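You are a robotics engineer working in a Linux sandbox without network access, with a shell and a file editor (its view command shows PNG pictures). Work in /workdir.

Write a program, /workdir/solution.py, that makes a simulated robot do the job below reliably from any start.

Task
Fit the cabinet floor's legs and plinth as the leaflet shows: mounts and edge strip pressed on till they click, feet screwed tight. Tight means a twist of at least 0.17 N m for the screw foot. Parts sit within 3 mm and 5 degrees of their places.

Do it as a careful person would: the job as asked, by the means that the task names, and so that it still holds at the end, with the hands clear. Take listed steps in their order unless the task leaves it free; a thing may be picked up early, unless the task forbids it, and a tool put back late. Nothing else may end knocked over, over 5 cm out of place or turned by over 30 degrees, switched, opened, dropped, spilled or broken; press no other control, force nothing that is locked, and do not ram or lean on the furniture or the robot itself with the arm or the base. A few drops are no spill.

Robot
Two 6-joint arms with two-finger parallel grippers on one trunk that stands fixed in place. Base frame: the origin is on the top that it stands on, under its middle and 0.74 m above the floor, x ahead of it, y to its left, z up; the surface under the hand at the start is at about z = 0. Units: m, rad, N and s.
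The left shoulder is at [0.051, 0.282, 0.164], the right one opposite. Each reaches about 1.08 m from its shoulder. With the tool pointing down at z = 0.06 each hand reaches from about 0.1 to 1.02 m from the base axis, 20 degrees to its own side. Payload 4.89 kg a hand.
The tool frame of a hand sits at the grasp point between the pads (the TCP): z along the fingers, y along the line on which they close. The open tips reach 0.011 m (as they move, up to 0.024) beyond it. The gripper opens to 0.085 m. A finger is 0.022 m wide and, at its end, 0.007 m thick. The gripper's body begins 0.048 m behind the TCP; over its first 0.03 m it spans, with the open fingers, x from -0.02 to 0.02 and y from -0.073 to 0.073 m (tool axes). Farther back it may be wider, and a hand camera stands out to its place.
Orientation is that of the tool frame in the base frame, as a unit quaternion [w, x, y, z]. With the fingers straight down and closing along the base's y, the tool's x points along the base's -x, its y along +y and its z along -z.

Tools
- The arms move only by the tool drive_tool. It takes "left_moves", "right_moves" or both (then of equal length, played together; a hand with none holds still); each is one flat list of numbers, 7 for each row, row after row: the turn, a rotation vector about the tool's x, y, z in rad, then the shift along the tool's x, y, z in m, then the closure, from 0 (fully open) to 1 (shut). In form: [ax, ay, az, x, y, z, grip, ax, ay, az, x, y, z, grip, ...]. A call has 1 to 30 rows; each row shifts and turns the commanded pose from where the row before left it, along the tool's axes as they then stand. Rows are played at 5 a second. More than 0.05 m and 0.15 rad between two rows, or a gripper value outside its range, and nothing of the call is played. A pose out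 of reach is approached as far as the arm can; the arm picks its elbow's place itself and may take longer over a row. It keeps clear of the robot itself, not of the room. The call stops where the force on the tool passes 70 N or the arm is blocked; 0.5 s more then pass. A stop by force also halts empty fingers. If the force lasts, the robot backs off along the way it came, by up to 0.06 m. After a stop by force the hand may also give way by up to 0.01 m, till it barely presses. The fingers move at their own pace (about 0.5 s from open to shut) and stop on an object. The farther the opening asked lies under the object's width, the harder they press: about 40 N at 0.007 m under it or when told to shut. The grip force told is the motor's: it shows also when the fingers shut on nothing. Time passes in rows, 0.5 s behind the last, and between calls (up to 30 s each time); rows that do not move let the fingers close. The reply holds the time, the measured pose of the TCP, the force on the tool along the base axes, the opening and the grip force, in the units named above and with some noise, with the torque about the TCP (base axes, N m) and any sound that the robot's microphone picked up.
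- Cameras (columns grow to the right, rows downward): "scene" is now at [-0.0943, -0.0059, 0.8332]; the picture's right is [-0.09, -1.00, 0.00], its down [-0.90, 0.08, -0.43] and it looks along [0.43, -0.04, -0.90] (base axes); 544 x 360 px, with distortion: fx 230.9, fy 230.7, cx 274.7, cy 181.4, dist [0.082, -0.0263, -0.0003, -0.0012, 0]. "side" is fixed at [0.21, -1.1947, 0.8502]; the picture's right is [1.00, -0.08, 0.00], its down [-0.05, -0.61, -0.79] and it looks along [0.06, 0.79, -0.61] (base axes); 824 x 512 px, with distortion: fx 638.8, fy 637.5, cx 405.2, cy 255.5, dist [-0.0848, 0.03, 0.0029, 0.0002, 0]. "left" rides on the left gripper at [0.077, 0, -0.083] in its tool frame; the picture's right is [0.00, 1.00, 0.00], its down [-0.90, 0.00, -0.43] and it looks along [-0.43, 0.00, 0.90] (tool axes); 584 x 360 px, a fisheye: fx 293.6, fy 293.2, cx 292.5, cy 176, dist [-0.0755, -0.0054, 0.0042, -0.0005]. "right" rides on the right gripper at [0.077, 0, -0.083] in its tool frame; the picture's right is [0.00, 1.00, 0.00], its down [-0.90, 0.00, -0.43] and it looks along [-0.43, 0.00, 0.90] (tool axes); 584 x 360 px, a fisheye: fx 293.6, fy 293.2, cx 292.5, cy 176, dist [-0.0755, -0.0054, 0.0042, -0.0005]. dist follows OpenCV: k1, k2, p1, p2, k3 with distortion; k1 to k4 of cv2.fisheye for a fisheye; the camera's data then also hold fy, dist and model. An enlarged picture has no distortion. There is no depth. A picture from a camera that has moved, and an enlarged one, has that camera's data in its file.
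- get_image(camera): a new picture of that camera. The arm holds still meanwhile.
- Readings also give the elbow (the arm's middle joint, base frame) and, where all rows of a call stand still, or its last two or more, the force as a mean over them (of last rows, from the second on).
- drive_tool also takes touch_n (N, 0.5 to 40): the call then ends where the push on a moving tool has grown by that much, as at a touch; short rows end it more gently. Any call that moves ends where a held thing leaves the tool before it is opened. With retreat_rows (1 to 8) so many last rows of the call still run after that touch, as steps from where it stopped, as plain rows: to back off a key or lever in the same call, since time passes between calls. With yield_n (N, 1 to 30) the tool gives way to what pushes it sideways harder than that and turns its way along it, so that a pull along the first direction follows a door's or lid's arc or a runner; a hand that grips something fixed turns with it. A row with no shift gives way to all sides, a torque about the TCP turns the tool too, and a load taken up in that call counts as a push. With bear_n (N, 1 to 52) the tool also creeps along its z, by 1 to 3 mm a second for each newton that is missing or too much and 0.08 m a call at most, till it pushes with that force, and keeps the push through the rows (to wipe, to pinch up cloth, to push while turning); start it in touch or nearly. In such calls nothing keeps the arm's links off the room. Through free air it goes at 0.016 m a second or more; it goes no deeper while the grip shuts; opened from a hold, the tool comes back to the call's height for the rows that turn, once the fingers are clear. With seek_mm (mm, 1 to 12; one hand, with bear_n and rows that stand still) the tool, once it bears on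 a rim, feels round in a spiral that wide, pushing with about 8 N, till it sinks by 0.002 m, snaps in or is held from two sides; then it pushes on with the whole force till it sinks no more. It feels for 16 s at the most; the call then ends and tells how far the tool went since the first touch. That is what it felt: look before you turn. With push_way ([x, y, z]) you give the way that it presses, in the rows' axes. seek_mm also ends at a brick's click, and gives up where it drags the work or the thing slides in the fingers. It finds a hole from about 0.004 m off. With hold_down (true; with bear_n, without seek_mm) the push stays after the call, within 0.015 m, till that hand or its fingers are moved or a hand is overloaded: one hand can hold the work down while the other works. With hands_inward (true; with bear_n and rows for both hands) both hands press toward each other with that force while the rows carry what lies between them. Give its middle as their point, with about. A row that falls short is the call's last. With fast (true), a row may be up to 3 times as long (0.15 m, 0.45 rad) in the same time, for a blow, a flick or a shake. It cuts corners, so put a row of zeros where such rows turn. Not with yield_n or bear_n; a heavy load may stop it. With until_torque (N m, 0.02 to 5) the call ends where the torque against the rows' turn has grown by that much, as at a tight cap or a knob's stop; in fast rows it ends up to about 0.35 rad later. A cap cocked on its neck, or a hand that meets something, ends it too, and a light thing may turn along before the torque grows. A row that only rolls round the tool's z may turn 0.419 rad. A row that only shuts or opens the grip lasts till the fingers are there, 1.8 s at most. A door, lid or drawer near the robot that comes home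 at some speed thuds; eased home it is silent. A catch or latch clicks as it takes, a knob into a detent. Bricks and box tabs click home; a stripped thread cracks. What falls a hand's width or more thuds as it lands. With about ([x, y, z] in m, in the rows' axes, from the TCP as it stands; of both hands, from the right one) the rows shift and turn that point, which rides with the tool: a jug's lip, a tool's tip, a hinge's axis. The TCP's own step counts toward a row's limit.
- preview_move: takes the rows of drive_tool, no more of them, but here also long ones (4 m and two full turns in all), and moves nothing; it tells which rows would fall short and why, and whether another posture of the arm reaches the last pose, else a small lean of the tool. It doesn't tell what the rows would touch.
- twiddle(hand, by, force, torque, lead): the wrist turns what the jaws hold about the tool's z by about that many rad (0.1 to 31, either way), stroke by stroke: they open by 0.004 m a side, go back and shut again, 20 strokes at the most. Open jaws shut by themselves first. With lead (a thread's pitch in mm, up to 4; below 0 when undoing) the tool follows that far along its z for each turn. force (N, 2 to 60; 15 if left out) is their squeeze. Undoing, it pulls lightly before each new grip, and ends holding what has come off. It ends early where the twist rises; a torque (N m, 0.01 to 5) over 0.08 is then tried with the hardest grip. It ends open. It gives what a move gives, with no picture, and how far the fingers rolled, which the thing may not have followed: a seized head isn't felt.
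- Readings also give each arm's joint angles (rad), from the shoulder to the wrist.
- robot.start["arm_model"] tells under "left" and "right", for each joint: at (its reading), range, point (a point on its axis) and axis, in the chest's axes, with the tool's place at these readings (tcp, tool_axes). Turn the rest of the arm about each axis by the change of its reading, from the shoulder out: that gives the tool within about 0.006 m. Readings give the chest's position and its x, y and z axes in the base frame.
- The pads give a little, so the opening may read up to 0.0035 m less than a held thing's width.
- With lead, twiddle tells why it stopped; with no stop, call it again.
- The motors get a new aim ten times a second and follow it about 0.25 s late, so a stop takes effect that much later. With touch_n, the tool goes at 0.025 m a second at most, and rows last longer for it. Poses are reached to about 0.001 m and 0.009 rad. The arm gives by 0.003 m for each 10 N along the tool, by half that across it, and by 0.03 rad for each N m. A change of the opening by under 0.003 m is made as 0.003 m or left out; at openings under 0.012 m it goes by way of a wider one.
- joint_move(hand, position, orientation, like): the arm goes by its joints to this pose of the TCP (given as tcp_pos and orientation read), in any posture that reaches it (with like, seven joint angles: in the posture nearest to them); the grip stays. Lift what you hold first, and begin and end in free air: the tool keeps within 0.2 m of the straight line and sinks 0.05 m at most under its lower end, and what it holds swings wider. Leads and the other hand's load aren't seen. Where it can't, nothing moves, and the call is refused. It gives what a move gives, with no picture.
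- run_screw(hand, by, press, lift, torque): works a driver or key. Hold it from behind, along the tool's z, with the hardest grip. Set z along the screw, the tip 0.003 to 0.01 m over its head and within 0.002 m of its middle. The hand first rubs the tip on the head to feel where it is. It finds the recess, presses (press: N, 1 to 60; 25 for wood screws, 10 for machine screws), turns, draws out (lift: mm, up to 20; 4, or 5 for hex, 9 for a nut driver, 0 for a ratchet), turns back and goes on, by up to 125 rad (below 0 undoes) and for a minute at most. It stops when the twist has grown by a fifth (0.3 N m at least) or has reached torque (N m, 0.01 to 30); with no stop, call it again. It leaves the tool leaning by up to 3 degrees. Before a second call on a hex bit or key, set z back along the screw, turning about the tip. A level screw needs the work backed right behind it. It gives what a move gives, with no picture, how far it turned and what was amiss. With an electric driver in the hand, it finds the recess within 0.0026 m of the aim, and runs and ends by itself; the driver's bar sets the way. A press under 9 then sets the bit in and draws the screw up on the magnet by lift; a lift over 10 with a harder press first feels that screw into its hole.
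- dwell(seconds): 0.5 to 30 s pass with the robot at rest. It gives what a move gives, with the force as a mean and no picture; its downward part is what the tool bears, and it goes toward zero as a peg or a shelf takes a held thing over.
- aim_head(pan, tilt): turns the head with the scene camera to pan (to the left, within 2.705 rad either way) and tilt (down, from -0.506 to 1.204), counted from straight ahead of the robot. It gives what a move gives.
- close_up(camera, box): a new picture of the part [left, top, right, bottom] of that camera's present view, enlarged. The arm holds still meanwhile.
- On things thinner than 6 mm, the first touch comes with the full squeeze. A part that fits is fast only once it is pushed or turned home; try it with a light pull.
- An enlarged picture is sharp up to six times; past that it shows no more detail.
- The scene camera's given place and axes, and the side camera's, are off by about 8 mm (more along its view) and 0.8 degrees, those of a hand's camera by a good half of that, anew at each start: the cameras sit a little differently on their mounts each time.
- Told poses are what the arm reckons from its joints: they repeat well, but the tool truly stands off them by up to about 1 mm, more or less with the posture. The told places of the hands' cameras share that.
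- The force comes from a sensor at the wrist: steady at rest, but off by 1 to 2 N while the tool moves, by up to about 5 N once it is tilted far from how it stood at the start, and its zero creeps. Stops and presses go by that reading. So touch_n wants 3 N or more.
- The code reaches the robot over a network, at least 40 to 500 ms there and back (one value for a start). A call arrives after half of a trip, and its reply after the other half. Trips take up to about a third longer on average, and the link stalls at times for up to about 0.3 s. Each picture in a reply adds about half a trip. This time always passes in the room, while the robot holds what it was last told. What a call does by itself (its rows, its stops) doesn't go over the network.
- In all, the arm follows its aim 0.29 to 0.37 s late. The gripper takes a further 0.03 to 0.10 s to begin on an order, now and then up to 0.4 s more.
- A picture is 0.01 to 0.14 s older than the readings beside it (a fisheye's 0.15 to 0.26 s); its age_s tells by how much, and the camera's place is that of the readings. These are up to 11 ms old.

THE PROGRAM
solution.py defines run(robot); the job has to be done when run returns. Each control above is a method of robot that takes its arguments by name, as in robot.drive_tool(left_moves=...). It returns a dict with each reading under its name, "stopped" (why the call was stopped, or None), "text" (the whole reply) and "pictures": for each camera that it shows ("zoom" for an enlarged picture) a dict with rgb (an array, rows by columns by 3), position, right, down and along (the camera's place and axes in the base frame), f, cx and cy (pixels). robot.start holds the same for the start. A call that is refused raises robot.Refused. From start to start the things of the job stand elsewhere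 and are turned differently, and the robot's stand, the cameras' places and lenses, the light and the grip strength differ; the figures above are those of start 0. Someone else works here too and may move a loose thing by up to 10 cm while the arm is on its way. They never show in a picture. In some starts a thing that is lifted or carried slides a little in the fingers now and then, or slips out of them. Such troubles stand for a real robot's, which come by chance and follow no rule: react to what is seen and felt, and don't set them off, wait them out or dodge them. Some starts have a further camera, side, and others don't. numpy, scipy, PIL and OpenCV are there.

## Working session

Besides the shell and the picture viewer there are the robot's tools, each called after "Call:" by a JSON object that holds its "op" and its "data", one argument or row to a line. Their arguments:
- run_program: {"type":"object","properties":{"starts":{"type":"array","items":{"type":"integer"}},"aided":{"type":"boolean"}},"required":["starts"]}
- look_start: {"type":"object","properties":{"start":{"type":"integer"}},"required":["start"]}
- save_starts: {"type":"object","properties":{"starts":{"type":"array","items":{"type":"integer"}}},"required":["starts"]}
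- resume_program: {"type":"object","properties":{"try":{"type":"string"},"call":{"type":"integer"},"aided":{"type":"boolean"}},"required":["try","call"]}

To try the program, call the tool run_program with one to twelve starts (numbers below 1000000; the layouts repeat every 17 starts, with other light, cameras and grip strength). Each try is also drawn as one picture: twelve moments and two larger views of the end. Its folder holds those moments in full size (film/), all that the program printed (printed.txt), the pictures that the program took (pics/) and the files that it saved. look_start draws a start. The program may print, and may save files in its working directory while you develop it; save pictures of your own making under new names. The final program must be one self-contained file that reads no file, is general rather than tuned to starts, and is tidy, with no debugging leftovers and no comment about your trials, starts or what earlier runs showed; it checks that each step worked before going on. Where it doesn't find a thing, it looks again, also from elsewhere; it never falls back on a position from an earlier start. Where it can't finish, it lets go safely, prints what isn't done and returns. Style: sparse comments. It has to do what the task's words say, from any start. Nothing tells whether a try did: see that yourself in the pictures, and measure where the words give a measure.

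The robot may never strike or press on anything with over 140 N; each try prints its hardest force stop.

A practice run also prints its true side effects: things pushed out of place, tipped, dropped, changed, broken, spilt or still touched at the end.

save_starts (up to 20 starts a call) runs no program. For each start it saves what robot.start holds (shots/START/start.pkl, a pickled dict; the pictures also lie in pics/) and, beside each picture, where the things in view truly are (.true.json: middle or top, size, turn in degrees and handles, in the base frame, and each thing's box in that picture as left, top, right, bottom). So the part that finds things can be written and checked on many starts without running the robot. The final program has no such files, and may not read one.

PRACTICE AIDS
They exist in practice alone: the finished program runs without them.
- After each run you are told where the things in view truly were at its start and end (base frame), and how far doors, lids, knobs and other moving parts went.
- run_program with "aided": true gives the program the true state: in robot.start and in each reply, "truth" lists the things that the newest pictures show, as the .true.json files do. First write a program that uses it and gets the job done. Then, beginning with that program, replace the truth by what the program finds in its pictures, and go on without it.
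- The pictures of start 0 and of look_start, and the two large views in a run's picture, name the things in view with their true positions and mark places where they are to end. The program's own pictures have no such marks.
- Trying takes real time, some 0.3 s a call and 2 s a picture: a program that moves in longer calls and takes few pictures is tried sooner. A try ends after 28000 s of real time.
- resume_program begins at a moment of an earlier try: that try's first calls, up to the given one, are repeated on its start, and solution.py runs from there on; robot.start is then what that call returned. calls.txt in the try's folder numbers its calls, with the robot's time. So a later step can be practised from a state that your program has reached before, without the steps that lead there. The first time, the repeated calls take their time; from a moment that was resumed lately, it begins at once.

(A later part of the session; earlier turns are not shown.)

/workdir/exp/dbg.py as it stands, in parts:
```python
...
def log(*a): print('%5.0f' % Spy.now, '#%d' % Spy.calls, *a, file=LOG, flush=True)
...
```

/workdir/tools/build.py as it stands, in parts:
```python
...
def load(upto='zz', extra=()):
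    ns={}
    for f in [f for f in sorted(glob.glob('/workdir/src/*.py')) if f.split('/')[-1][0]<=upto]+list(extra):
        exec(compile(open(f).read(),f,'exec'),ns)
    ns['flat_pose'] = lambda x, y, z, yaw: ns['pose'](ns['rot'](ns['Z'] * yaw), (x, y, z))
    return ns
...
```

```bash
cd /workdir; for s in 103 108 109 110 111 112 113 114 115 116 117 118; do echo "== $s"; grep -E "XBUG|true_up|relatch|cpu|finish" runs/056_start$s/log.txt | cut -c1-220; done; python exp/r9.py 056 2>&1 | tail -30
```

```text
== 103
  967 #415 relatch (137.4,-96.1,83.2) loose 0 
 1268 #545 relatch (114.4,-197.9,83.4) loose 0 
 1491 #658 true_up True fl(229,-171,12 t0) cl(316,-261,41 t0) cl(112,-213,41 t1) bo(208,-260,69 t1) mo(320,-246,41 t0) mo(139,-97,41 t0) mo(343,-145,41 t0) mo(115,-198,41 t0) ed(208,-261,103 t1) 
 1498 #659 finish loose 0 
 1498 #659 cpu 137.404812322
== 108
 1058 #503 true_up True fl(304,-64,12 t0) cl(369,42,41 t1) cl(372,-167,41 t1) bo(395,-62,69 t1) mo(354,42,41 t0) mo(357,-168,41 t0) mo(250,40,41 t0) mo(253,-169,41 t0) ed(395,-62,103 t1) 
 1063 #504 finish loose 0 
 1063 #504 cpu 104.746346401
== 109
  777 #373 relatch (422.0,-142.5,82.1) loose 0 
 1099 #540 true_up True fl(308,-109,12 t0) cl(400,-25,41 t1) cl(193,-61,41 t1) bo(293,-19,69 t1) mo(403,-39,41 t0) mo(421,-142,41 t0) mo(196,-76,41 t0) mo(214,-179,41 t0) ed(293,-18,103 t1) 
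 1106 #542 finish loose 0 
 1106 #542 cpu 81.233095044
== 110
 1179 #506 true_up True fl(330,-50,12 t0) cl(263,55,41 t0) cl(262,-154,41 t1) bo(238,-49,69 t0) mo(382,-155,41 t0) mo(382,55,41 t0) mo(278,55,41 t0) mo(277,-155,41 t0) ed(238,-49,103 t0) 
 1184 #507 finish loose 0 
 1184 #507 cpu 59.068461823
== 111
 1164 #550 true_up True fl(272,-17,12 t0) cl(214,93,41 t1) cl(196,-116,41 t1) bo(181,-9,69 t1) mo(211,-117,41 t0) mo(315,-126,41 t0) mo(332,84,41 t0) mo(229,92,41 t0) ed(180,-9,103 t1) 
 1168 #551 finish loose 0 
 1168 #551 cpu 74.743363451
== 112
  636 #290 relatch (380.9,-48.4,82.5) loose 0 
 1014 #460 relatch (316.7,-275.0,82.8) loose 0 
 1251 #588 true_up True fl(348,-161,12 t0) cl(395,-46,41 t1) cl(434,-252,41 t1) bo(439,-145,69 t1) mo(380,-48,41 t0) mo(419,-255,41 t0) mo(317,-274,41 t0) mo(278,-67,41 t0) ed(439,-144,103 t1) 
 1258 #590 finish loose 0 
 1258 #590 cpu 92.167201682
== 113
 1182 #551 true_up True fl(296,14,12 t0) cl(201,-68,41 t0) cl(409,-37,41 t1) bo(310,-76,69 t1) mo(199,-53,41 t0) mo(392,81,41 t0) mo(407,-22,41 t0) mo(184,50,41 t0) ed(310,-77,103 t1) 
 1189 #553 finish loose 0 
 1189 #553 cpu 151.696621353
== 114
  968 #508 true_up False fl(330,150,12 t0) cl(263,46,41 t1) cl(262,255,41 t0) bo(238,150,69 t1) mo(382,45,41 t0) mo(277,255,41 t0) mo(278,45,41 t0) mo(381,255,41 t0) ed(238,150,103 t1) 
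  973 #512 true_up True fl(330,150,12 t0) cl(263,46,41 t1) cl(262,255,41 t0) bo(238,150,69 t1) mo(382,45,41 t0) mo(277,255,41 t0) mo(278,45,41 t0) mo(381,255,41 t0) ed(238,150,103 t1) 
  980 #514 finish loose 0 
  980 #514 cpu 82.040150468
== 115
 1134 #543 true_up True fl(261,-13,12 t0) cl(366,54,41 t2) cl(156,55,41 t1) bo(261,79,69 t1) mo(366,39,41 t0) mo(155,-64,41 t0) mo(156,40,41 t0) mo(365,-65,41 t0) ed(261,80,103 t1) 
 1140 #545 finish loose 0 
 1140 #545 cpu 83.662051636
== 116
  924 #443 relatch (130.1,-73.0,81.3) loose 0 
 1028 #512 true_up True fl(247,-75,12 t0) cl(123,-86,41 t1) cl(309,-182,41 t1) bo(205,-156,69 t1) mo(130,-73,41 t0) mo(317,-169,41 t0) mo(364,-76,41 t0) mo(178,20,41 t0) ed(204,-156,103 t1) 
 1035 #514 finish loose 0 
 1035 #514 cpu 70.122128717
== 117
 1158 #517 true_up True fl(332,141,12 t0) cl(227,73,41 t1) cl(437,75,41 t1) bo(331,50,69 t1) mo(437,90,41 t0) mo(437,194,41 t0) mo(227,89,41 t0) mo(227,193,41 t0) ed(331,49,103 t1) 
 1165 #519 finish loose 0 
 1165 #519 cpu 88.023033645
== 118
 1040 #520 true_up True fl(287,15,12 t0) cl(391,-55,41 t1) cl(181,-49,42 t5) bo(284,-77,68 t3) mo(181,-34,41 t0) mo(394,65,41 t0) mo(183,70,41 t0) mo(391,-39,41 t0) ed(284,-79,103 t3) 
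 1044 #521 finish loose 0 
 1044 #521 cpu 91.812918929
056 103 W[-231,174,-128] 1/-0.5,-0.1 1/-0.1,-0.2 | 10:9.9 S12:9.5 10:9.4 F W[-290,181,-200] 0/-0.1,-0.9 0/-0.3,-0.6 | 10:0.8 32:-0.1* 2:0.5 T loose 0
056 108 W[9,262,-177] 2/-1.2,0.5 1/0.0,1.0 | 10:1.3 32:-1.1* 2:-1.0 T loose 0
056 109 W[43,-306,-67] 1/0.4,-1.1 1/0.5,-1.1 | 10:0.0 32:-3.2* 2:-3.3 T loose 0
056 110 W[-20,-307,-69] 1/0.1,0.0 0/-0.1,0.1 | 10:3.4 10:3.4 F W[-16,-261,-176] 1/0.4,0.4 0/0.2,-0.4 | 10:1.2 32:0.4* 2:0.6 T loose 0
056 111 W[116,324,-198] 7/-0.6,0.2 6/-1.0,1.0 | 10:0.8 32:-3.4* 2:-3.3 T loose 0
056 112 W[35,-306,-69] -1/-0.1,-0.3 -7/-6.8,0.2 | 10:0.2 32:-1.6 2:-1.3 T 12:12.0 32:11.6 42:11.8 2:13.1 W[-28,263,-172] -8/-1.0,-0.4 -8/-0.3,-0.0 | 10:1.1 32:-4.9* 2:-4.8 T loose 0
056 113 W[-32,306,-69] -2/0.1,0.5 -3/-0.8,0.5 | 10:0.3 32:-1.0* 2:-0.6 T loose 0
056 114 W[17,285,-134] 1/0.5,0.1 1/0.3,-0.5 | 10:-0.1 32:-1.7* 2:-1.3 T loose 0
056 115 W[15,-308,-68] -54/-0.2,0.4 -54/-0.2,0.3 | 10:10.5 S12:-0.3 10:-0.6 32:-2.1* 2:-1.9 T loose 0
056 116 W[-126,339,-158] 1/-1.9,0.9 0/-0.3,0.2 | 10:1.5 32:-1.8* 2:-1.9 T loose 0
056 117 W[-10,-285,-136] -0/0.0,0.5 -0/0.2,0.7 | 10:0.8 32:-0.8* 2:-0.4 T loose 0
056 118 W[-18,-214,-233] -30/0.4,0.0 -30/0.3,-0.4 | 10:0.5 32:-3.7* 2:-3.3 T loose 0
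```

```bash
cd /workdir && cat src/l_job.py
```

```text
# ---------------------------------------------------------------- the job

TIGHT, HEAD = 0.23, 0.0516
PLINTH, STRIP_SEAT = np.array([0, -0.0902, 0.0083]), 0.066
SLIDING = np.array([0.003, 0.003, 0.05, 0.005, 0.005, 0.0008])
TIPPING = np.array([0.03, 0.003, 0.005, 0.003, 0.002, 0.0007])


class Slot:
    """A part's place in the panel's frame; entry is how far above it the part first meets its mate."""

    def __init__(self, kind, place, entry, spins):
        self.kind, self.entry, self.part, self.done = kind, entry, None, False
        self.turned, self.pops, self.views = 0.0, None, []
        self.places = [shift(*place) @ spin(2 * math.pi * k / spins) for k in range(spins)]
        self.place = self.places[0]


class Job(Carrier):
    def __init__(self, robot):
        super().__init__(robot)
        self.board, self.strip = Slot(BOARD, PLINTH, 0.0265, 2), Slot(STRIP, PLINTH + STRIP_SEAT * Z, 0.0125, 2)
        self.feet = [Slot(FOOT, (x, y, 0.034), 0.016, 24) for x, y in SEATS]
        self.steps = [[Slot(MOUNT, (x, y, 0), 0.011, 2) for x, y in SEATS],
                      [Slot(CLIP, (x, y, 0.0045), 0.0455, 1) for x, y in SEATS[:2]],
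                      self.feet, [self.board], [self.strip]]
        self.slots = [slot for step in self.steps for slot in step]
        self.upright, self.hitches = False, (Setback, robot.Refused, ValueError, LookupError)

    @property
    def up(self):
        return self.panel.T[:3, 2]

    def assembly(self):
        return [self.panel] + [slot.part for slot in self.slots if slot.part]

    def loose(self, *kinds):
        return [t for t in self.things if t.kind in kinds and t not in self.assembly()]

    def arrange(self):
        for slot in self.slots:
            if slot.part:
                slot.part.T = self.panel.T @ slot.place

    def follow_panel(self, views):
        body, before = [t for t in self.assembly() if t.kind in (PANEL, MOUNT, FOOT)], self.panel.T
        for reach in 0.005, 0.015:
            score = support(fit(body, views, self.blockers(body), SLIDING, reach))
            if score < 0.6:
                self.panel.T = before
            self.arrange()
            if score >= 0.6:
                return True
        return False

    def find_panel(self):
        """Looks for the panel from farther off; tells whether it was found."""
        self.views = []
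        for _ in range(2):
            self.look(self.panel.T[:3, 3] + 0.04 * Z, 0.38, unlike=self.views, but=self.assembly())
        if self.follow_panel(self.views):
            return True
        for seen in find(PANEL, self.views, self.top, [t for t in self.things if t not in self.assembly()], 1)[:1]:
            self.panel.T = min(seen.T, seen.T @ spin(math.pi), key=lambda T: apart(T, self.panel.T)[1])
            self.arrange()
        return self.follow_panel(self.views)

    def track(self, views):
        """Follows the panel, which slides a little whenever it is worked on; tells whether the views were enough."""
        if self.follow_panel(views):
            return True
        if not self.find_panel():
            raise Setback("the panel was not found")
        return False

    def low_side(self, afresh):
        """The side to which the panel tips, in its own frame, or None if it lies level."""
        if afresh:
            self.views, body = [], self.assembly()
            for _ in range(3):
                self.look(self.panel.centre(), 0.3, unlike=self.views, but=body)
            for reach in 0.01, 0.004:
                fit(body, self.views, self.blockers(body), LOOSE, reach)
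            self.track(self.views)
        side = min((X, -X, Y, -Y), key=lambda way: self.panel.T[2, :3] @ way)
        return side if self.panel.T[2, :3] @ side < -0.012 else None

    def free_slide(self, side):
        """The longest shift of the panel away from one of its sides that leaves room for the other things."""
        rim = np.vstack([t.kind.balls(t.T) for t in self.assembly()])[:, :3]
        solids = self.blockers(self.assembly()) + self.fixtures + POST + [s for h in self.hands for s in h.base()]
        small = [s for t in self.loose(MOUNT, CLIP, FOOT) for s in t.solids()]
        ways = [far * spin(yaw_of(self.panel.T) + turn)[:3, :3] @ -side
                for far in (0.08, 0.06, 0.045) for turn in (0, 0.15, -0.15, 0.3, -0.3)]
        return next((way for way in ways if gaps(small, rim + way).min() > 0.03
                     and min(gaps(solids, rim + t * way).min() for t in (0.5, 1)) > 0.002), None)

    def level_panel(self):
        """A panel that tips over the mat's edge is pushed onto the mat, for the plinth needs it level."""
        for afresh in False, True:
            side = self.low_side(afresh)
            way = None if side is None else self.free_slide(side)
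            if way is None:
                return
        edge, gap = side * (0.169, 0.119, 0) - 0.01 * Z, 0.008 * unit(way)
        tips = Grasps(PANEL, 0.06, [(edge, 90 * abs(side[0]), lean, 0, 0) for lean in (0, 12, -12, 24, -24)])
        hand, T = self.reach(self.panel, tips, [self.panel.T, moved(self.panel.T, way / 2)])
        if hand.feel(T, 5):
            raise Setback("the fingers met something beside the panel")
        hand.feel(moved(T, gap + way), 30)
        slid = hand.T[:3, 3] - T[:3, 3] - gap
        self.panel.T, hand.exit = moved(self.panel.T, slid), moved(hand.exit, slid)
        self.arrange()
        hand.move(moved(T, slid), 0.004)
        hand.leave()
        self.low_side(True)

    def track_plinth(self, hands):
        """Measures how the board stands in its clips, which can tip on the mounts; the strip's place follows it."""
        slots, trials, views = [slot for slot in (self.board, self.strip) if slot.part], [], []
        for _ in range(2):
            views += filter(None, [self.look(slots[-1].part.centre(), 0.28, hands, views, self.assembly())])
        self.track(views)
        blockers, foot = self.blockers([slot.part for slot in slots]), self.panel.T @ shift(*PLINTH)
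        for lean in -0.03, 0.02, 0.07, 0.12, 0.17:
            T = foot @ pose(rot(X * lean))
            body = [Thing(BOARD, T), Thing(STRIP, T @ shift(z=STRIP_SEAT))][:len(slots)]
            trials.append((support(fit(body, views, blockers, TIPPING, 0.004, self.panel.T[:3, :3])), body))
        score, body = ranked(trials)[0]
        if find_ends(body, views, blockers) > 0.003:
            score = support(fit(body, views, blockers, TIPPING, 0.004, self.panel.T[:3, :3]))
        if score < 0.5:
            raise Setback("the plinth is not in its clips")
        self.board.place = inv(self.panel.T) @ body[0].T
        self.strip.places = [self.board.place @ shift(z=STRIP_SEAT) @ spin(turn) for turn in (0, math.pi)]
        self.strip.place = self.strip.places[0]
        self.arrange()
        return score

    # ------------------------------------------------------------ joining

    def line_up(self, hand, slot, target):
        """Brings the held part to just above its place, correcting by eye."""
        slot.place = min(slot.places, key=lambda place: apart(self.panel.T @ place, target)[1])
        goal = lambda height: self.panel.T @ shift(z=height) @ slot.place @ inv(hand.hold)
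        self.go(hand, goal(slot.entry + 0.06), [goal(0)])
        if not self.track([hand.picture()]):
            self.go(hand, goal(slot.entry + 0.06), [goal(0)])
        hand.exit = hand.T
        hand.feel(goal(slot.entry + 0.025), 6, 0.005)
        watchers = self.watch(hand, slot.views)
        for _ in range(4):
            views = [h.picture() for h in watchers]
            self.follow_panel(views)
            self.check_hold(hand, views)
            T = goal(slot.entry + 0.007)
            if np.isnan(hand.solve(goal(0))[0, 0]) or not self.fits(hand, T, []):
                raise Setback(f"the {slot.kind.name} has shifted too far in the fingers")
            dist, angle = apart(hand.T, T)
            hand.move(T, 0.01)
            if dist < 0.0015 and angle < 0.03:
                break
        slot.views = slot.views[-3:] + views[1:]
        self.make_room(hand, hand.solve(goal(0)))
        hand.zero()

    def height(self, hand, slot):
        """How far the held part is above its place."""
        return (inv(self.panel.T @ slot.place) @ hand.T @ hand.hold)[2, 3]

    def lower(self, hand, slot, height, force=5):
        hand.feel(moved(hand.T, self.up * (height - self.height(hand, slot))), force, 0.003)
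        return self.height(hand, slot)

    def sink(self, hand, slot, height, **options):
        """Presses lightly until the held part is down at a height or sinks no more."""
        before = self.height(hand, slot)
        for _ in range(6):
            hand.press(10, -self.up, **options)
            now = self.height(hand, slot)
            if now < height or now > before - 0.002:
                return now
            before = now
        return before

    def click_in(self, hand, slot):
        self.lower(hand, slot, slot.entry - 0.004)
        snaps = self.state["snaps"]
        if self.sink(hand, slot, 0.005) > slot.entry - 0.004:
            hand.press(20, -self.up, seek_mm=4)
        for force in 32, 42, 52:
            if self.state["snaps"] == snaps and -0.004 < self.height(hand, slot) < slot.entry - 0.003:
                hand.press(force, -self.up, 8)
        hand.relax()
        return self.state["snaps"] > snaps

    def cap(self, hand, slot):
        """A strip that stays high rests on the board with its side; one that sinks half way, with its end wall."""
        self.lower(hand, slot, slot.entry - 0.004)
        if self.sink(hand, slot, 0.0025, yield_n=2) > 0.007:
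            hand.press(12, -self.up, seek_mm=4)
            self.sink(hand, slot, 0.0025, yield_n=2)
        if self.height(hand, slot) > 0.0025:
            return False
        self.bear_on_strip(hand, [32])
        hand.hold = inv(hand.T) @ moved(hand.T @ hand.hold, -self.up * self.height(hand, slot))
        return True

    def slide_on(self, hand, slot):
        if self.lower(hand, slot, -0.001) > 0.002 and self.sink(hand, slot, 0.002) > slot.entry - 0.004:
            hand.press(12, -self.up, seek_mm=3)
        if 0.002 < self.height(hand, slot) < slot.entry - 0.004:
            self.sink(hand, slot, 0.002)
        hand.relax()
        return self.height(hand, slot) < 0.003

    def drop_in(self, hand, slot):
        """A foot is let go just above its thread, which would jerk the mount loose if the foot were held."""
        return self.lower(hand, slot, 0.0138, 4) < 0.0148

    def seat(self, hand, slot, target):
        engage = {MOUNT: self.click_in, CLIP: self.slide_on, FOOT: self.drop_in, BOARD: self.slide_on, STRIP: self.cap}
        for _ in range(3):
            self.line_up(hand, slot, target)
            if engage[slot.kind](hand, slot):
                break
            hand.relax()
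            hand.leave()
            if slot.kind is STRIP:
                self.track_plinth([hand.other])
        else:
            raise Setback(f"a {slot.kind.name} did not go in")
        slot.part, slot.done, hand.load = hand.load, slot.kind is not FOOT, None
        if slot.kind is FOOT:
            slot.place, slot.turned = shift(z=0.012) @ slot.place, 0.0
        if slot.kind is STRIP and self.unsnapped() <= 0:
            self.straighten(hand)
        else:
            hand.relax()
        self.withdraw(hand)

    def withdraw(self, hand):
        self.arrange()
        self.let_go(hand)
        self.track([hand.picture()])

    # ------------------------------------------------------------ the plinth

    def bear_on_strip(self, hand, forces):
        """Pushes the strip toward the bases of the mounts; a push straight down would lever them out."""
        snaps, aim = self.state["snaps"], (0, SEATS[0][1] - 0.017, 0)
        way = unit(apply(self.panel.T, aim) - apply(self.panel.T @ self.strip.place, (0, 0, 0.015)))
        for force in forces:
            if self.state["snaps"] == snaps:
                hand.press(force, way, 8, yield_n=2)
        if self.state["snaps"] > snaps:
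            self.strip.pops = self.state["pops"]
        hand.press(2, -self.up, 8, yield_n=2)

    def press_strip(self):
        """Presses the strip home with the fingertips; if it has never clicked, it is taken off and put on anew."""
        self.track_plinth(self.hands)
        slot = self.strip
        tips = Grasps(STRIP, 0, [((x, 0, 0.019), a, 0, 0, 12 * abs(x)) for x in (0, 0.03, -0.03) for a in (0, 90)])
        hand, T = self.reach(slot.part, tips, [slot.part.T])
        if hand.feel(moved(T, -0.01 * Z), 4, 0.003):
            self.bear_on_strip(hand, [12, 32, 42])
        hand.leave()
        if slot.pops is None and self.unsnapped() > 0:
            self.track_plinth(self.hands)
            hand, target = self.grip_strip(), slot.part.T
            hand.load, hand.origin, slot.part, slot.done = slot.part, self.homes[STRIP], None, False
            hand.leave()
            self.track_plinth([hand.other])
            self.seat(hand, slot, target)

    def grip_strip(self):
        strip = self.strip.part
        move = self.moves(strip, [strip.T], LIFT, True)[0]
        if not move:
            raise NoWay("there is no room to grip the plinth")
        hand, T = move.hand, strip.T @ move.grasp @ shift(z=0.004)
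        hand.opening = move.opening
        self.go(hand, T @ shift(z=-STAND_OFF), [T])
        self.close_on(hand, strip, T, move.width)
        return hand

    def straighten(self, hand):
        """Draws the gripped plinth outward until the clips' rings bear on the mounts, and eases its weight onto
        them there; let go in any other way, it tips the clips."""
        hand.exit = hand.T @ shift(z=-STAND_OFF)
        end = spin(math.pi * ((self.panel.T[:3, 0] @ (hand.T @ hand.hold)[:3, 0]) < 0))
        grasp = shift(z=STRIP_SEAT) @ end @ inv(hand.hold)
        goal = lambda out, lean: self.panel.T @ shift(*PLINTH + (0, -out, 0.0025)) @ pose(rot(X * -lean)) @ grasp
        self.make_room(hand, hand.solve([goal(0, 0), goal(0.003, 0.05)]))
        hand.move(goal(0, 0), 0.001, 3)
        hand.zero()
        hand.move(goal(0.003, 0.05), 0.001)
        hand.move(goal(0.003, 0.025), 0.001, 3)
        down = hand.T[:3, :3].T @ -self.up
        for _ in range(15):
            if hand.push() @ down < -2.6:
                break
            hand.rows([(0, 0, 0, *0.0004 * down)] + [np.zeros(6)] * 3)

    def true_up(self):
        """Checks that the plinth stands upright, and grips it again if it does not."""
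        self.track_plinth(self.hands)
        off, lean = apart(self.board.place @ shift(z=0.039), shift(*PLINTH + 0.039 * Z))
        self.upright = off < 0.003 and lean < 0.04
        if not self.upright:
            hand = self.grip_strip()
            self.straighten(hand)
            self.withdraw(hand)

    # ------------------------------------------------------------ the feet

    def free_arc(self, hand, foot, T, depth):
        """Postures along the longest tightening stroke about a tool pose that is free down to a depth."""
        rolls = np.linspace(hand.high[5], hand.low[5], 60)[::hand.sign]
        levels = [np.fmax(*hand.solve([moved(T, Z * -down) @ spin(a) for a in (0, 1)])) for down in (0, depth)]
        postures = np.repeat(np.array(levels)[:, None], 60, 1)
        postures[..., 5] = rolls
        free = (hand.clearance(postures, self.solids(hand, [foot]), hand_balls(0.064)).reshape(2, -1) > 0.004).all(0)
        edges = np.flatnonzero(np.diff(np.r_[0, free, 0])).reshape(-1, 2)
        first, last = max(edges, key=lambda e: e[1] - e[0], default=(0, 0))
        return postures[0, first:last]

    def hover(self, foot, depth, turning):
        """Brings a hand straight above a foot in its mount; returns it, its free stroke and its grip on the head."""
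        grasp = self.grasps[FOOT][0].T[0]
        arcs = [(self.free_arc(hand, foot, foot.T @ grasp, depth), hand) for hand in self.hands]
        arc, hand = max(arcs, key=lambda a: len(a[0]) - 2 * np.abs(a[0][:1] - a[1].q)[:, :3].sum())
        if len(arc) < (8 if turning else 1):
            raise NoWay("there is no room to grip a foot")
        postures = arc[1:-1:6] if turning else arc[len(arc) // 2:][:1]
        grasp = inv(foot.T) @ hand.tool(postures[0])
        hand.opening = 0.066
        self.go(hand, foot.T @ grasp @ shift(z=-0.055), [hand.tool(q) for q in postures])
        if not self.track([hand.picture()]):
            raise Setback("the panel was not where it had been")
        return hand, arc, foot.T @ grasp

    def screw(self, slot):
        """A foot that has not been turned yet counts as loose until it is felt in its mount."""
        foot, fresh = slot.part, slot.turned == 0
        hand, arc, T = self.hover(foot, 0.015, True)
        slot.part = None if fresh else foot
        self.close_on(hand, foot, T, HEAD)
        slot.part = foot
        while not self.stroke(hand, slot, hand.sign * (hand.q[5] - arc[-1, 5])):
            if slot.turned > 24:
                slot.part = None if fresh and T[2, 3] - hand.T[2, 3] < 0.003 else foot
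                raise Setback("a foot turns without getting tight")
            spring = hand.push() * GIVE * Z
            hand.grip(0.064)
            hand.rows([(0, 0, 0, *spring)])
            hand.roll(hand.sign * (hand.q[5] - arc[0, 5]), rest=1)
            hand.grip(HEAD - SQUEEZE)
        slot.place, slot.done = shift(z=0.034 - slot.place[2, 3]) @ slot.place, True
        self.withdraw(hand)

    def stroke(self, hand, slot, angle):
        """Turns the gripped foot by up to an angle, slowly near the end of its thread; tells whether it is tight.
        The push is kept until the fingers open, so that the mount cannot rise."""
        angle = min(angle, max(24.1 - slot.turned, 0.5))
        fast = float(np.clip(17.0 - slot.turned, 0, max(angle, 0)))
        for part, step, force in (fast, 0.25, 8), (angle - fast, 0.08, 10):
            if part > 0.05:
                before = hand.q[5]
                stopped = hand.roll(part, step, bear_n=force, until_torque=0.16)
                slot.turned += hand.sign * (before - hand.q[5])
                if stopped and self.tighten(hand):
                    return True
        return False

    def tighten(self, hand):
        twists = []
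        for _ in range(7):
            hand.roll(0.04, 0.02, 2, bear_n=10)
            twists.append(hand.twist())
            if len(twists) > 2 and np.mean(twists[-3:]) > TIGHT:
                return True
        return False

    def unsnapped(self):
        fitted = sum(slot.done for slot in self.slots if slot.kind in (MOUNT, STRIP))
        return fitted - self.state["snaps"] + self.state["pops"]

    def relatch(self, slot):
        """A mount that has popped takes again once the fingers, reaching past its foot, lift it and push it home."""
        hand, _, T = self.hover(slot.part, 0.04, False)
        hand.exit = hand.T
        hand.move(T @ shift(z=-0.01))
        hand.feel(T @ shift(z=0.04), 4)
        hand.zero()
        hand.grip(HEAD - SQUEEZE)
        hand.move(moved(hand.T, 0.0035 * self.up), 0.001, 3)
        for force in 8, 18, 25, 32:
            if self.unsnapped() > 0 or force < 10:
                hand.press(force, -self.up, 6, yield_n=1)
        hand.press(2, -self.up, 6, yield_n=1)
        slot.pops = self.state["pops"]
        hand.grip(0.07, 2)
        hand.move(T)
        self.withdraw(hand)

    def secure(self, near):
        """Goes over the push fits, the nearest first, until as many have snapped home as there should be."""
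        for slot in sorted(self.feet + [self.strip], key=lambda slot: apart(slot.place, near.place)[0]):
            if slot.done and self.unsnapped() > 0 and slot.pops != self.state["pops"]:
                self.press_strip() if slot is self.strip else self.relatch(slot)

    # ------------------------------------------------------------ the order of work

    def carry(self, move, slot):
        if not self.take(move):
            return False
        if move.sequel:
            self.hand_over(move)
            move = move.sequel
        if move.final:
            self.seat(move.hand, slot, move.target)
        else:
            self.set_down(move.hand, move.target)
        return True

    def next_move(self, slot):
        """The move that brings a part nearer to a slot, or else one that gets another part out of the way."""
        things, rise = self.loose(slot.kind), slot.entry + 0.06
        targets = [self.panel.T @ place for place in slot.places]
        others = self.loose(MOUNT, CLIP, FOOT, STRIP)
        space = np.vstack([slot.kind.balls(moved(targets[0], Z * up))[:, :3] for up in (0, 0.02, 0.04)])
        for thing in others:
            on_panel = self.panel.solids()[0].distance(thing.centre() * (1, 1, 0.3)) < 0
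            if on_panel or gaps(thing.solids(), space).min() < 0.005:
                return self.plan([thing], targets, rise) if thing in things else self.detour(thing, [], rise)
        move = self.plan(things, targets, rise)
        places = np.array([t.centre() for t in things] + [targets[0][:3, 3]])
        for thing in sorted(others, key=lambda t: gaps(t.solids(), places, most=0.3).min())[:0 if move else 6]:
            self.things.remove(thing)
            helps = thing not in things and self.plan(things, targets, rise)
            self.things.append(thing)
            move = helps and self.detour(thing, [], rise)
            if move:
                break
        return move

    def free_strip(self):
        """Moves the strip early if the board, once it is fitted, would make it hard to pick up."""
        board = Thing(BOARD, self.panel.T @ self.board.place @ pose(rot(X * 0.12), (0, -0.004, 0)))
        targets, rise = [board.T @ shift(z=STRIP_SEAT) @ spin(turn) for turn in (0, math.pi)], self.strip.entry + 0.06
        for _ in range(3):
            strip = self.locate(STRIP)[0]
            self.things.append(board)
            costs = [move.cost for move in self.moves(strip, targets, rise, True) if move]
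            self.things.remove(board)
            move = min(costs, default=9) > 2.6 and self.detour(strip, targets, rise, [board])
            if not move or self.carry(move, self.strip):
                break

    def locate(self, kind):
        """The loose things of a kind, once whatever has gone missing or may have been disturbed has been looked at."""
        if not self.loose(kind) and not self.lost:
            self.lost.append((kind, self.panel.centre()))
        for _ in range(12):
            doubted = [t for t in self.loose(MOUNT, CLIP, FOOT, *LONG) if t.doubted]
            if self.lost:
                self.search(*self.lost.pop())
            elif doubted:
                self.review(doubted[0], [])
        if not self.loose(kind):
            raise Setback(f"a {kind.name} was not found")
        return self.loose(kind)

    def advance(self, slot):
        """Makes one move toward filling a slot."""
        if not slot.part:
            things = self.locate(slot.kind)
            move = self.next_move(slot)
            if not move:
                for thing in things:
                    thing.doubted = True
                raise NoWay(f"no way was found to move a {slot.kind.name}")
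            self.carry(move, slot)
        if slot.part and not slot.done:
            self.screw(slot)

    def persist(self, action, finished=None, tries=3):
        """Repeats an action, recovering from setbacks, until it has led to its end or else has run through once."""
        for _ in range(tries):
            if finished and finished():
                break
            try:
                self.recover()
                action()
                if not finished:
                    break
            except self.hitches as hitch:
                print(f"Setback: {hitch}")

    def fill(self, slot):
        """Fits a part, and does so again if the check has taken it off."""
        for _ in range(3):
            self.persist(lambda: self.advance(slot), lambda: slot.done, 10)
            if not slot.done:
                return False
            self.check(slot)
            if slot.done:
                return True
        return False

    def check(self, slot):
        """Makes good what the last step may have disturbed."""
        for _ in range(3 if self.strip.done else 1):
            self.persist(lambda: self.secure(slot), lambda: self.unsnapped() <= 0)
            if self.strip.done:
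                self.upright = False
                self.persist(self.true_up, lambda: self.upright, 7)
            elif self.board.done:
                self.persist(lambda: self.track_plinth(self.hands))
            if self.unsnapped() <= 0:
                break

    def work(self):
        self.persist(self.survey)
        for step in self.steps if self.homes else []:
            if not self.board.done:
                self.persist(self.level_panel)
            if self.board in step:
                self.persist(self.free_strip)
            away = lambda slot: min(np.linalg.norm((self.panel.T @ slot.place)[:3, 3] - h.shoulder) for h in self.hands)
            if not all(self.fill(slot) for slot in sorted(step, key=away, reverse=True)):
                return

    def finish(self):
        """Folds the arms up; a thing for which no free place is found is lowered where it is."""
        self.persist(self.recover)
        for hand in self.hands:
            if hand.load:
                hand.zero()
                hand.feel(moved(hand.T, -Z * hand.T[2, 3]), 4)
                self.let_go(hand)
        for hand in self.hands:
            self.persist(lambda: self.park(hand))

    def faults(self):
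        faults = [f"a {slot.kind.name} is not fitted" for slot in self.slots if not slot.done]
        faults += ["a mount or the strip has not clicked home"] * (self.unsnapped() > 0)
        return faults + ["the plinth does not stand true"] * (self.strip.done and not self.upright)


def run(robot):
    job = Job(robot)
    for part in job.work, job.finish:
        try:
            part()
        except job.hitches as hitch:
            print(f"Stopped: {hitch}")
    print("Not done: " + "; ".join(job.faults()) if job.faults() else "All parts are fitted.")
```

```bash
cd /workdir && tail -n 75 runs/056_start118/log.txt | cut -c1-260
```

```text
  863 #420 follow_panel True err (0.3,0.2,1.3) yaw -0.5 tilt 0.1/0 at (287.4,15.2,22.3) -1.5 
  863 #420 check_hold 0.78 err (0.3,0.3,-0.7) yaw 0.0 tilt 1.9/1 hold (3.6,3.6,55.5) 
  865 #423 follow_panel True err (0.4,0.1,1.5) yaw -0.6 tilt 0.1/0 at (287.4,15.1,22.5) -1.6 
  865 #423 check_hold 0.78 err (0.6,0.6,0.1) yaw 0.0 tilt 0.6/1 hold (3.5,3.8,55.2) 
  868 #425      l {'touch_n': 4} 3 p (185.5,64.3,126.2) F [0.5, 0.7, 0.8] T [-0.13, 0.07, 0.05] gap 0.0509 q5 -0.262  
  868 #425 lower (14.4) 
  868 #425 drop_in True h (14.4) 
  871 #428 follow_panel True err (0.3,-0.0,0.3) yaw -0.5 tilt 0.2/0 at (287.3,15.0,21.3) -1.5 
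  877 #430 follow_panel True err (0.9,0.0,-0.4) yaw -0.5 tilt 0.2/0 at (287.8,15.0,20.6) -1.5 
  882 #432      l {'touch_n': 6} 13 p (183.8,69.3,123.3) F [0.3, 0.4, 0.5] T [-0.02, 0.05, -0.02] gap 0.0664 q5 2.869  
  890 #434      l {'bear_n': 8, 'until_torque': 0.16} 24 p (184.2,69.5,119.9) F [0.5, 0.9, 5.7] T [0.21, 0.1, 0.04] gap 0.0515 q5 -2.971 HEARD pop 
  890 #434 stroke False turned 5.8 
  891 #435      l {} 1 p (184.2,69.6,119.9) F [0.3, 0.5, 0.1] T [-0.04, 0.04, 0.01] gap 0.064 q5 -2.971 HEARD snap 
  903 #439      l {'bear_n': 8, 'until_torque': 0.16} 24 p (183.8,69.7,116.3) F [-2.0, 2.8, 7.8] T [0.0, 0.08, 0.04] gap 0.0515 q5 -2.964  
  903 #439 stroke False turned 11.8 
  916 #444      l {'bear_n': 8, 'until_torque': 0.16} 21 p (183.8,69.8,113.3) F [-0.8, 1.3, 5.3] T [0.27, 0.15, 0.04] gap 0.0515 q5 -2.267 HEARD pop 
  919 #445      l {'bear_n': 10, 'until_torque': 0.16} 9 p (183.8,69.5,112.8) F [-1.8, 2.5, 8.4] T [-0.01, 0.03, 0.05] gap 0.0515 q5 -2.958  
  919 #445 stroke False turned 17.7 
  920 #446      l {} 1 p (183.8,69.5,112.8) F [0.0, 0.4, 0.0] T [-0.05, -0.01, 0.0] gap 0.064 q5 -2.96 HEARD snap 
  930 #450      l {'bear_n': 10, 'until_torque': 0.16} 30 p (183.5,69.8,111.5) F [0.7, 0.5, 0.8] T [-0.01, 0.02, -0.17] gap 0.0515 q5 2.094  stopped in row 12 (left hand): the torque grew by the amount asked; the commanded pose is now the measured one
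  931 #451      l {'bear_n': 10} 4 p (183.5,69.8,111.4) F [-1.0, 2.4, 8.8] T [0.01, 0.07, 0.18] gap 0.0515 q5 2.07  
  933 #452      l {'bear_n': 10} 4 p (183.6,69.7,111.4) F [-1.5, 2.7, 11.3] T [0.07, 0.1, 0.19] gap 0.0515 q5 2.032  
  934 #453      l {'bear_n': 10} 4 p (183.6,69.7,111.4) F [-1.2, 2.1, 8.9] T [0.05, 0.07, 0.23] gap 0.0515 q5 1.995  
  936 #454      l {'bear_n': 10} 4 p (183.6,69.7,111.4) F [-1.1, 2.0, 8.8] T [0.07, 0.09, 0.25] gap 0.0515 q5 1.95  
  936 #454 stroke True turned 18.6 
  940 #457 follow_panel True err (0.5,-0.3,-0.0) yaw -0.4 tilt 0.3/0 at (287.4,14.7,21.0) -1.4 
  940 #457 fill ======== foot True loose 0 [2.7s]
  940 #457 next_move left board (340.0,260.4,46.9) cost 1.1 w12 lean 0,0 FINAL to (285.1,-75.5,29.4) 
  943 #459 inspect err (0.1,0.4,-0.1) yaw -0.0 tilt 0.1/0 
  948 #461      l {'touch_n': 6} 13 p (340.0,259.9,85.3) F [0.1, 0.4, 0.3] T [-0.04, 0.04, -0.01] gap 0.0259 q5 0.094  
  951 #463 take True gap 12.0 
  954 #465 follow_panel True err (0.2,0.1,0.1) yaw -0.3 tilt 0.2/0 at (287.2,15.1,21.1) -1.3 
  956 #466      l {'touch_n': 6} 7 p (284.6,-75.8,157.6) F [0.3, 0.0, -1.5] T [0.03, 0.04, -0.01] gap 0.012 q5 0.874  
  962 #467 watch from (-102.3,-209.6,-215.0) in tool 
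  962 #469 follow_panel True err (0.1,-0.3,0.2) yaw -0.3 tilt 0.2/0 at (287.1,14.7,21.2) -1.3 
  962 #469 check_hold 0.95 err (0.4,0.8,-0.9) yaw -0.4 tilt 0.5/1 hold (-0.5,-0.3,78.6) 
  964 #472 follow_panel True err (0.5,0.0,0.3) yaw -0.3 tilt 0.3/0 at (287.5,15.0,21.3) -1.3 
  964 #472 check_hold 0.95 err (1.1,0.5,-1.1) yaw -0.4 tilt 0.3/1 hold (-0.6,-0.3,78.3) 
  970 #474      l {'touch_n': 5} 12 p (284.8,-75.3,113.8) F [-0.1, 0.2, -2.0] T [0.0, 0.0, 0.0] gap 0.012 q5 0.873  stopped in row 12 (left hand): the force on the tool changed by as much as was asked; the commanded pose now l
  970 #474 lower (6.4) 
  971 #475      l {'bear_n': 10} 5 p (285.2,-76.4,106.4) F [-1.8, 2.1, 9.8] T [0.17, 0.06, -0.01] gap 0.012 q5 0.874  
  973 #476 slide_on True h (-0.7) 
  976 #479 follow_panel True err (0.2,0.2,0.2) yaw -0.4 tilt 0.1/0 at (287.2,15.2,21.2) -1.4 
  978 #481 look (285.0,-75.0,68.4) True 
  984 #484 look (285.0,-75.0,68.4) True 
  984 #484 follow_panel True err (0.2,0.2,0.0) yaw -0.4 tilt 0.2/0 at (287.2,15.2,21.0) -1.4 
  984 #484 track_plinth 0.97 err (0.5,-0.5,0.1) yaw -0.4 tilt 6.3/7 off (-0.3,0.7,-0.7) lean 6.1 
  984 #484 fill ======== board True loose 0 [3.6s]
  984 #484 next_move left strip (228.8,-178.8,6.8) cost 2.2 w18 lean 0,6 FINAL to (284.4,-81.5,93.9) 
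  989 #486 inspect err (0.8,0.3,-1.2) yaw 0.4 tilt 0.3/0 
  994 #488      l {'touch_n': 6} 13 p (199.1,-177.2,27.5) F [0.1, 0.3, 0.2] T [-0.02, 0.02, 0.0] gap 0.0323 q5 1.073  
  997 #490 take True gap 18.9 
  998 #492 follow_panel True err (0.4,0.3,-0.3) yaw -0.4 tilt 0.4/0 at (287.4,15.2,20.7) -1.4 
 1001 #493      l {'touch_n': 6} 8 p (254.1,-83.8,159.0) F [0.2, 0.4, 0.1] T [-0.04, 0.05, 0.01] gap 0.0184 q5 0.962  
 1003 #494 watch from (-18.7,-214.3,-233.2) in tool 
 1003 #496 follow_panel True err (0.5,-0.1,-0.3) yaw -0.4 tilt 0.2/0 at (287.5,14.9,20.7) -1.4 
 1003 #496 check_hold 0.88 err (0.4,-0.0,-0.2) yaw -0.2 tilt 6.7/7 hold (-30.0,-0.1,28.9) 
 1005 #499 follow_panel True err (0.8,0.1,-0.1) yaw -0.3 tilt 0.3/0 at (287.8,15.0,20.9) -1.3 
 1005 #499 check_hold 0.90 err (0.3,-0.4,0.5) yaw 0.3 tilt 6.6/7 hold (-30.0,-0.1,29.1) 
 1009 #501      l {'touch_n': 5} 4 p (255.1,-85.2,131.6) F [0.0, 0.2, 0.4] T [-0.03, 0.13, 0.02] gap 0.0184 q5 0.972  
 1009 #501 lower (9.0) 
 1011 #502      l {'bear_n': 10, 'yield_n': 2} 5 p (255.3,-85.3,123.1) F [-1.2, 1.6, 11.7] T [0.19, 0.08, -0.06] gap 0.0184 q5 0.974  
 1013 #503      l {'bear_n': 32, 'yield_n': 2} 8 p (255.1,-82.1,118.9) F [-0.2, -5.0, 27.2] T [0.0, 0.01, -0.03] gap 0.0184 q5 0.967 HEARD snap 
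 1015 #504      l {'bear_n': 2, 'yield_n': 2} 8 p (254.6,-80.7,119.3) F [0.7, -2.2, 0.7] T [-0.19, 0.06, -0.05] gap 0.0184 q5 0.963  
 1015 #504 cap True h (-0.0) 
 1029 #512 straighten F [-1.4  3.6  2.7] h (-0.6,-1.1,66.8) 
 1032 #515 follow_panel True err (-0.2,0.2,-0.1) yaw -0.3 tilt 0.2/0 at (286.8,15.2,20.9) -1.3 
 1034 #517 look (284.2,-82.2,101.4) True 
 1040 #520 look (284.2,-82.2,101.4) True 
 1040 #520 follow_panel True err (0.6,0.3,-0.3) yaw -0.4 tilt 0.3/0 at (287.6,15.3,20.7) -1.4 
 1040 #520 track_plinth 0.94 err (1.0,0.2,0.1) yaw 0.4 tilt 2.5/3 off (-0.1,-0.2,0.5) lean 2.3 
 1040 #520 true_up True fl(287,15,12 t0) cl(391,-55,41 t1) cl(181,-49,42 t5) bo(284,-77,68 t3) mo(181,-34,41 t0) mo(394,65,41 t0) mo(183,70,41 t0) mo(391,-39,41 t0) ed(284,-79,103 t3) 
 1040 #520 fill ======== strip True loose 0 [3.7s]
 1044 #521 finish loose 0 
 1044 #521 cpu 91.812918929
```

```bash
cd /workdir && grep -h "true_up" runs/04[5-9]_*/log.txt runs/05*/log.txt | grep -v SETBACK | awk '{print $4}' | sort | uniq -c; for f in runs/04[5-9]_*/log.txt runs/05*/log.txt; do l=$(grep -E "true_up True" $f | tail -1 | grep -oE "(cl|bo|ed)\([^)]*\)" | sed -E 's/\(([-0-9]+),([-0-9]+),([0-9]+) t([0-9]+)\)/\3:\4/' | tr '\n' ' '); t=$(grep track_plinth $f | tail -1 | grep -oE "off .*"); echo "$(basename $(dirname $f)) $l $t"; done | grep cl
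```

```text
     45 False
     55 True
045_start65 cl41:1 cl41:1 bo69:1 ed103:1  off (0.0,-0.9,0.2) lean 0.8 
045_start67 cl41:0 cl41:1 bo69:1 ed103:1  off (0.7,-1.4,0.5) lean 0.1 
046_start68 cl41:1 cl41:1 bo69:1 ed103:1  off (0.4,-1.5,0.7) lean 0.7 
046_start69 cl41:0 cl41:0 bo69:0 ed103:0  off (-0.4,-1.8,0.7) lean 0.2 
046_start70 cl41:1 cl41:1 bo69:1 ed103:1  off (-0.7,-1.5,0.3) lean 0.4 
046_start72 cl41:1 cl41:1 bo69:1 ed103:1  off (0.2,-1.1,0.5) lean 0.4 
046_start73 cl41:1 cl41:1 bo69:1 ed103:1  off (1.3,-1.7,0.6) lean 0.8 
046_start75 cl41:1 cl41:1 bo69:1 ed103:1  off (1.2,-1.1,0.9) lean 0.5 
049_start76 cl41:1 cl41:1 bo69:1 ed103:1  off (0.4,-1.3,0.6) lean 0.6 
049_start77 cl41:0 cl41:1 bo69:0 ed103:0  off (-0.6,-1.3,1.3) lean 0.2 
049_start78 cl41:1 cl41:0 bo69:1 ed103:1  off (0.8,-0.7,0.7) lean 0.3 
049_start79 cl41:1 cl41:1 bo69:1 ed103:1  off (0.8,-1.1,1.2) lean 0.2 
049_start80 cl41:1 cl41:1 bo69:1 ed103:1  off (-0.0,-0.7,0.8) lean 0.5 
049_start81 cl41:1 cl41:1 bo69:1 ed103:1  off (0.2,-1.2,0.4) lean 0.6 
049_start82 cl41:1 cl41:1 bo69:1 ed103:1  off (0.4,-0.7,0.2) lean 0.7 
049_start83 cl41:0 cl41:1 bo69:1 ed103:1  off (-1.0,-0.8,0.3) lean 0.4 
049_start84 cl41:0 cl41:1 bo69:0 ed103:0  off (0.7,-0.8,0.5) lean 0.7 
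049_start85 cl41:1 cl41:1 bo69:1 ed103:1  off (0.5,-1.2,1.4) lean 0.7 
049_start86 cl41:1 cl41:1 bo69:1 ed103:1  off (-0.1,-1.4,0.2) lean 0.4 
050_start87 cl43:10 cl41:0 bo65:12 ed102:13  off (0.1,0.9,-0.7) lean 7.6 
050_start88 cl41:0 cl41:1 bo69:0 ed103:0  off (1.4,-1.0,1.0) lean 0.4 
050_start89 cl41:1 cl41:1 bo69:1 ed103:1  off (-1.7,-1.5,-0.1) lean 0.6 
050_start90 cl41:0 cl41:1 bo69:0 ed103:0  off (0.6,-1.4,0.4) lean 0.4 
050_start91 cl41:1 cl41:1 bo69:1 ed103:1  off (-0.6,-0.4,-0.0) lean 0.5 
050_start92 cl41:0 cl41:1 bo69:0 ed103:0  off (0.2,-0.8,0.4) lean 1.0 
050_start93 cl41:1 cl41:1 bo69:1 ed103:1  off (-0.1,-1.5,0.6) lean 0.4 
050_start94 cl41:1 cl41:1 bo69:1 ed103:1  off (-1.0,-1.3,0.3) lean 0.6 
050_start95 cl41:1 cl41:1 bo69:1 ed103:1  off (0.6,-0.9,0.3) lean 1.5 
050_start96 cl41:1 cl41:1 bo69:1 ed103:1  off (-0.3,-1.3,0.4) lean 0.7 
050_start97 cl41:0 cl41:1 bo69:1 ed103:1  off (1.0,-1.2,0.8) lean 0.3 
050_start98 cl41:0 cl41:1 bo69:0 ed103:0  off (-0.4,-0.9,0.4) lean 0.3 
051_start100 cl41:1 cl41:1 bo69:1 ed103:1  off (-0.7,-0.9,0.5) lean 0.2 
051_start101 cl41:0 cl41:1 bo69:1 ed103:1  off (-0.2,-0.4,0.4) lean 0.7 
051_start102 cl41:1 cl41:1 bo69:1 ed103:1  off (0.0,-0.9,0.8) lean 1.1 
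051_start104 cl41:0 cl41:1 bo69:0 ed103:0  off (-0.2,-1.3,0.8) lean 0.5 
051_start105 cl41:0 cl41:1 bo69:1 ed103:1  off (-0.5,-1.7,0.4) lean 0.3 
051_start106 cl41:0 cl41:1 bo69:1 ed103:1  off (-0.8,-0.9,0.1) lean 1.2 
051_start107 cl41:1 cl41:1 bo69:0 ed103:0  off (0.1,-1.6,0.8) lean 0.1 
051_start87 cl41:1 cl41:1 bo69:1 ed103:1  off (-0.1,-1.0,0.9) lean 0.5 
051_start89 cl41:0 cl41:1 bo69:1 ed103:1  off (-1.4,-1.4,-0.3) lean 0.8 
051_start99 cl41:1 cl41:1 bo69:1 ed103:1  off (-0.1,-0.8,0.7) lean 0.5 
053_start95 cl41:1 cl41:0 bo69:1 ed103:1  off (0.2,-0.7,0.7) lean 0.4 
055_start95 cl41:1 cl41:1 bo69:1 ed103:1  off (1.8,-1.1,0.3) lean 0.9 
056_start103 cl41:0 cl41:1 bo69:1 ed103:1  off (-0.1,-1.5,0.8) lean 0.3 
056_start108 cl41:1 cl41:1 bo69:1 ed103:1  off (-0.2,-0.8,0.3) lean 0.9 
056_start109 cl41:1 cl41:1 bo69:1 ed103:1  off (-1.0,-1.0,0.3) lean 0.9 
056_start110 cl41:0 cl41:1 bo69:0 ed103:0  off (-0.7,-1.2,0.9) lean 0.6 
056_start111 cl41:1 cl41:1 bo69:1 ed103:1  off (0.1,-1.6,0.5) lean 0.4 
056_start112 cl41:1 cl41:1 bo69:1 ed103:1  off (0.1,-0.8,0.4) lean 0.4 
056_start113 cl41:0 cl41:1 bo69:1 ed103:1  off (0.3,-1.3,0.2) lean 0.7 
056_start114 cl41:1 cl41:0 bo69:1 ed103:1  off (-0.0,-0.8,0.7) lean 0.7 
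056_start115 cl41:2 cl41:1 bo69:1 ed103:1  off (-0.7,-0.4,0.8) lean 1.5 
056_start116 cl41:1 cl41:1 bo69:1 ed103:1  off (-0.7,-0.9,0.4) lean 0.5 
056_start117 cl41:1 cl41:1 bo69:1 ed103:1  off (-0.7,-0.7,0.5) lean 0.4 
056_start118 cl41:1 cl42:5 bo68:3 ed103:3  off (-0.1,-0.2,0.5) lean 2.3 
```

```bash
cd /workdir && cat > exp/r10.py <<'E'
import sys,glob,pickle,numpy as np,math,re,os
sys.path.insert(0,'/workdir')
from scipy.spatial.transform import Rotation as R
for d in sorted(sum([glob.glob('runs/%s_*'%r) for r in sys.argv[1:]],[])):
    cks=sorted(glob.glob(d+'/ck_*.pkl'),key=lambda p:int(re.findall(r'ck_(\d+)',p)[0]))
    if not cks: continue
    ck=pickle.load(open(cks[-1],'rb'))
    if not ck['slots'][-1][2]: continue
    P=ck['slots'][-2][1]
    rv=R.from_matrix(P[:3,:3]).as_rotvec()
    c=P@np.array([0,0,0.039,1])
    n=len([l for l in open(d+'/log.txt') if 'true_up False' in l])
    print(os.path.basename(d),np.round(np.degrees(rv),1),round(np.linalg.norm(rv),3),np.round(1000*(c[:3]-np.array([0,-0.0902,0.0083+0.039])),1),n)
E
python exp/r10.py 049 050 051 056
```

```text
049_start76 [ 0.6  0.  -0.1] 0.01 [ 0.4 -1.7  0.6] 0
049_start77 [0.2 0.  0. ] 0.003 [-0.6 -1.5  1.3] 0
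049_start78 [ 0.3 -0.1 -0.1] 0.006 [ 0.8 -0.9  0.7] 0
049_start79 [ 0.2 -0.2 -0. ] 0.005 [ 0.7 -1.3  1.2] 0
049_start80 [ 0.5 -0.1 -0.1] 0.01 [-0.1 -1.1  0.8] 0
049_start81 [ 0.6 -0.1 -0. ] 0.01 [ 0.1 -1.6  0.4] 0
049_start82 [ 0.7 -0.1 -0.1] 0.012 [ 0.4 -1.1  0.2] 0
049_start83 [0.4 0.  0. ] 0.006 [-0.9 -1.1  0.3] 0
049_start84 [ 0.7 -0.   0.1] 0.012 [ 0.7 -1.3  0.5] 0
049_start85 [ 0.7  0.  -0. ] 0.011 [ 0.5 -1.7  1.4] 0
049_start86 [ 0.4 -0.2 -0. ] 0.007 [-0.2 -1.7  0.2] 0
050_start87 [ 7.6 -0.2 -0.5] 0.133 [-0.1 -4.3 -1. ] 18
050_start88 [ 0.4 -0.1  0.1] 0.008 [ 1.4 -1.3  1. ] 0
050_start89 [ 0.6 -0.  -0. ] 0.011 [-1.7 -1.9 -0.1] 0
050_start90 [ 0.4  0.1 -0. ] 0.008 [ 0.6 -1.7  0.4] 1
050_start91 [ 0.5  0.1 -0.2] 0.009 [-0.6 -0.7 -0. ] 0
050_start92 [ 1. -0. -0.] 0.017 [ 0.1 -1.4  0.3] 1
050_start93 [ 0.4  0.1 -0. ] 0.007 [-0.1 -1.8  0.5] 0
050_start94 [0.6 0.1 0. ] 0.011 [-1.  -1.7  0.3] 0
050_start95 [ 1.5 -0.  -0. ] 0.026 [ 0.6 -1.9  0.3] 1
050_start96 [0.7 0.1 0.1] 0.012 [-0.3 -1.8  0.4] 0
050_start97 [ 0.3 -0.1  0. ] 0.005 [ 0.9 -1.4  0.8] 0
050_start98 [ 0.3  0.1 -0. ] 0.005 [-0.3 -1.1  0.4] 0
051_start100 [0.2 0.1 0.1] 0.005 [-0.6 -1.   0.5] 0
051_start101 [ 0.7 -0.  -0. ] 0.012 [-0.2 -0.9  0.4] 0
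051_start102 [ 1.1 -0.   0.1] 0.019 [-0.  -1.6  0.8] 0
051_start104 [ 0.5 -0.  -0.1] 0.008 [-0.3 -1.6  0.8] 0
051_start105 [ 0.3  0.  -0. ] 0.006 [-0.5 -1.9  0.4] 0
051_start106 [ 1.2 -0.   0. ] 0.021 [-0.8 -1.8  0.1] 0
051_start107 [ 0.1 -0.1  0. ] 0.003 [ 0.1 -1.7  0.8] 0
051_start87 [0.5 0.1 0.1] 0.009 [-0.  -1.3  0.9] 0
051_start89 [ 0.8  0.  -0.1] 0.013 [-1.4 -1.9 -0.3] 0
051_start95 [5.6 0.1 0.1] 0.098 [-0.1 -3.6  0.2] 21
051_start99 [0.5 0.1 0.1] 0.008 [-0.  -1.1  0.7] 0
056_start103 [ 0.3 -0.1 -0.3] 0.008 [-0.2 -1.8  0.8] 0
056_start108 [ 0.9 -0.  -0.1] 0.017 [-0.2 -1.4  0.3] 0
056_start109 [0.9 0.  0. ] 0.015 [-1.  -1.6  0.3] 0
056_start110 [ 0.6 -0.   0. ] 0.011 [-0.7 -1.6  0.9] 0
056_start111 [ 0.4 -0.1  0. ] 0.007 [ 0.1 -1.9  0.5] 0
056_start112 [ 0.4  0.  -0.1] 0.007 [ 0.1 -1.   0.4] 0
056_start113 [ 0.7  0.  -0.1] 0.012 [ 0.4 -1.7  0.2] 0
056_start114 [ 0.7 -0.   0.1] 0.012 [-0.  -1.3  0.7] 1
056_start115 [ 1.5 -0.  -0.1] 0.027 [-0.7 -1.5  0.8] 0
056_start116 [ 0.5 -0.  -0. ] 0.009 [-0.7 -1.3  0.4] 0
056_start117 [0.4 0.1 0.2] 0.008 [-0.7 -1.   0.5] 0
056_start118 [ 2.3 -0.  -0.2] 0.04 [-0.2 -1.8  0.5] 0
```

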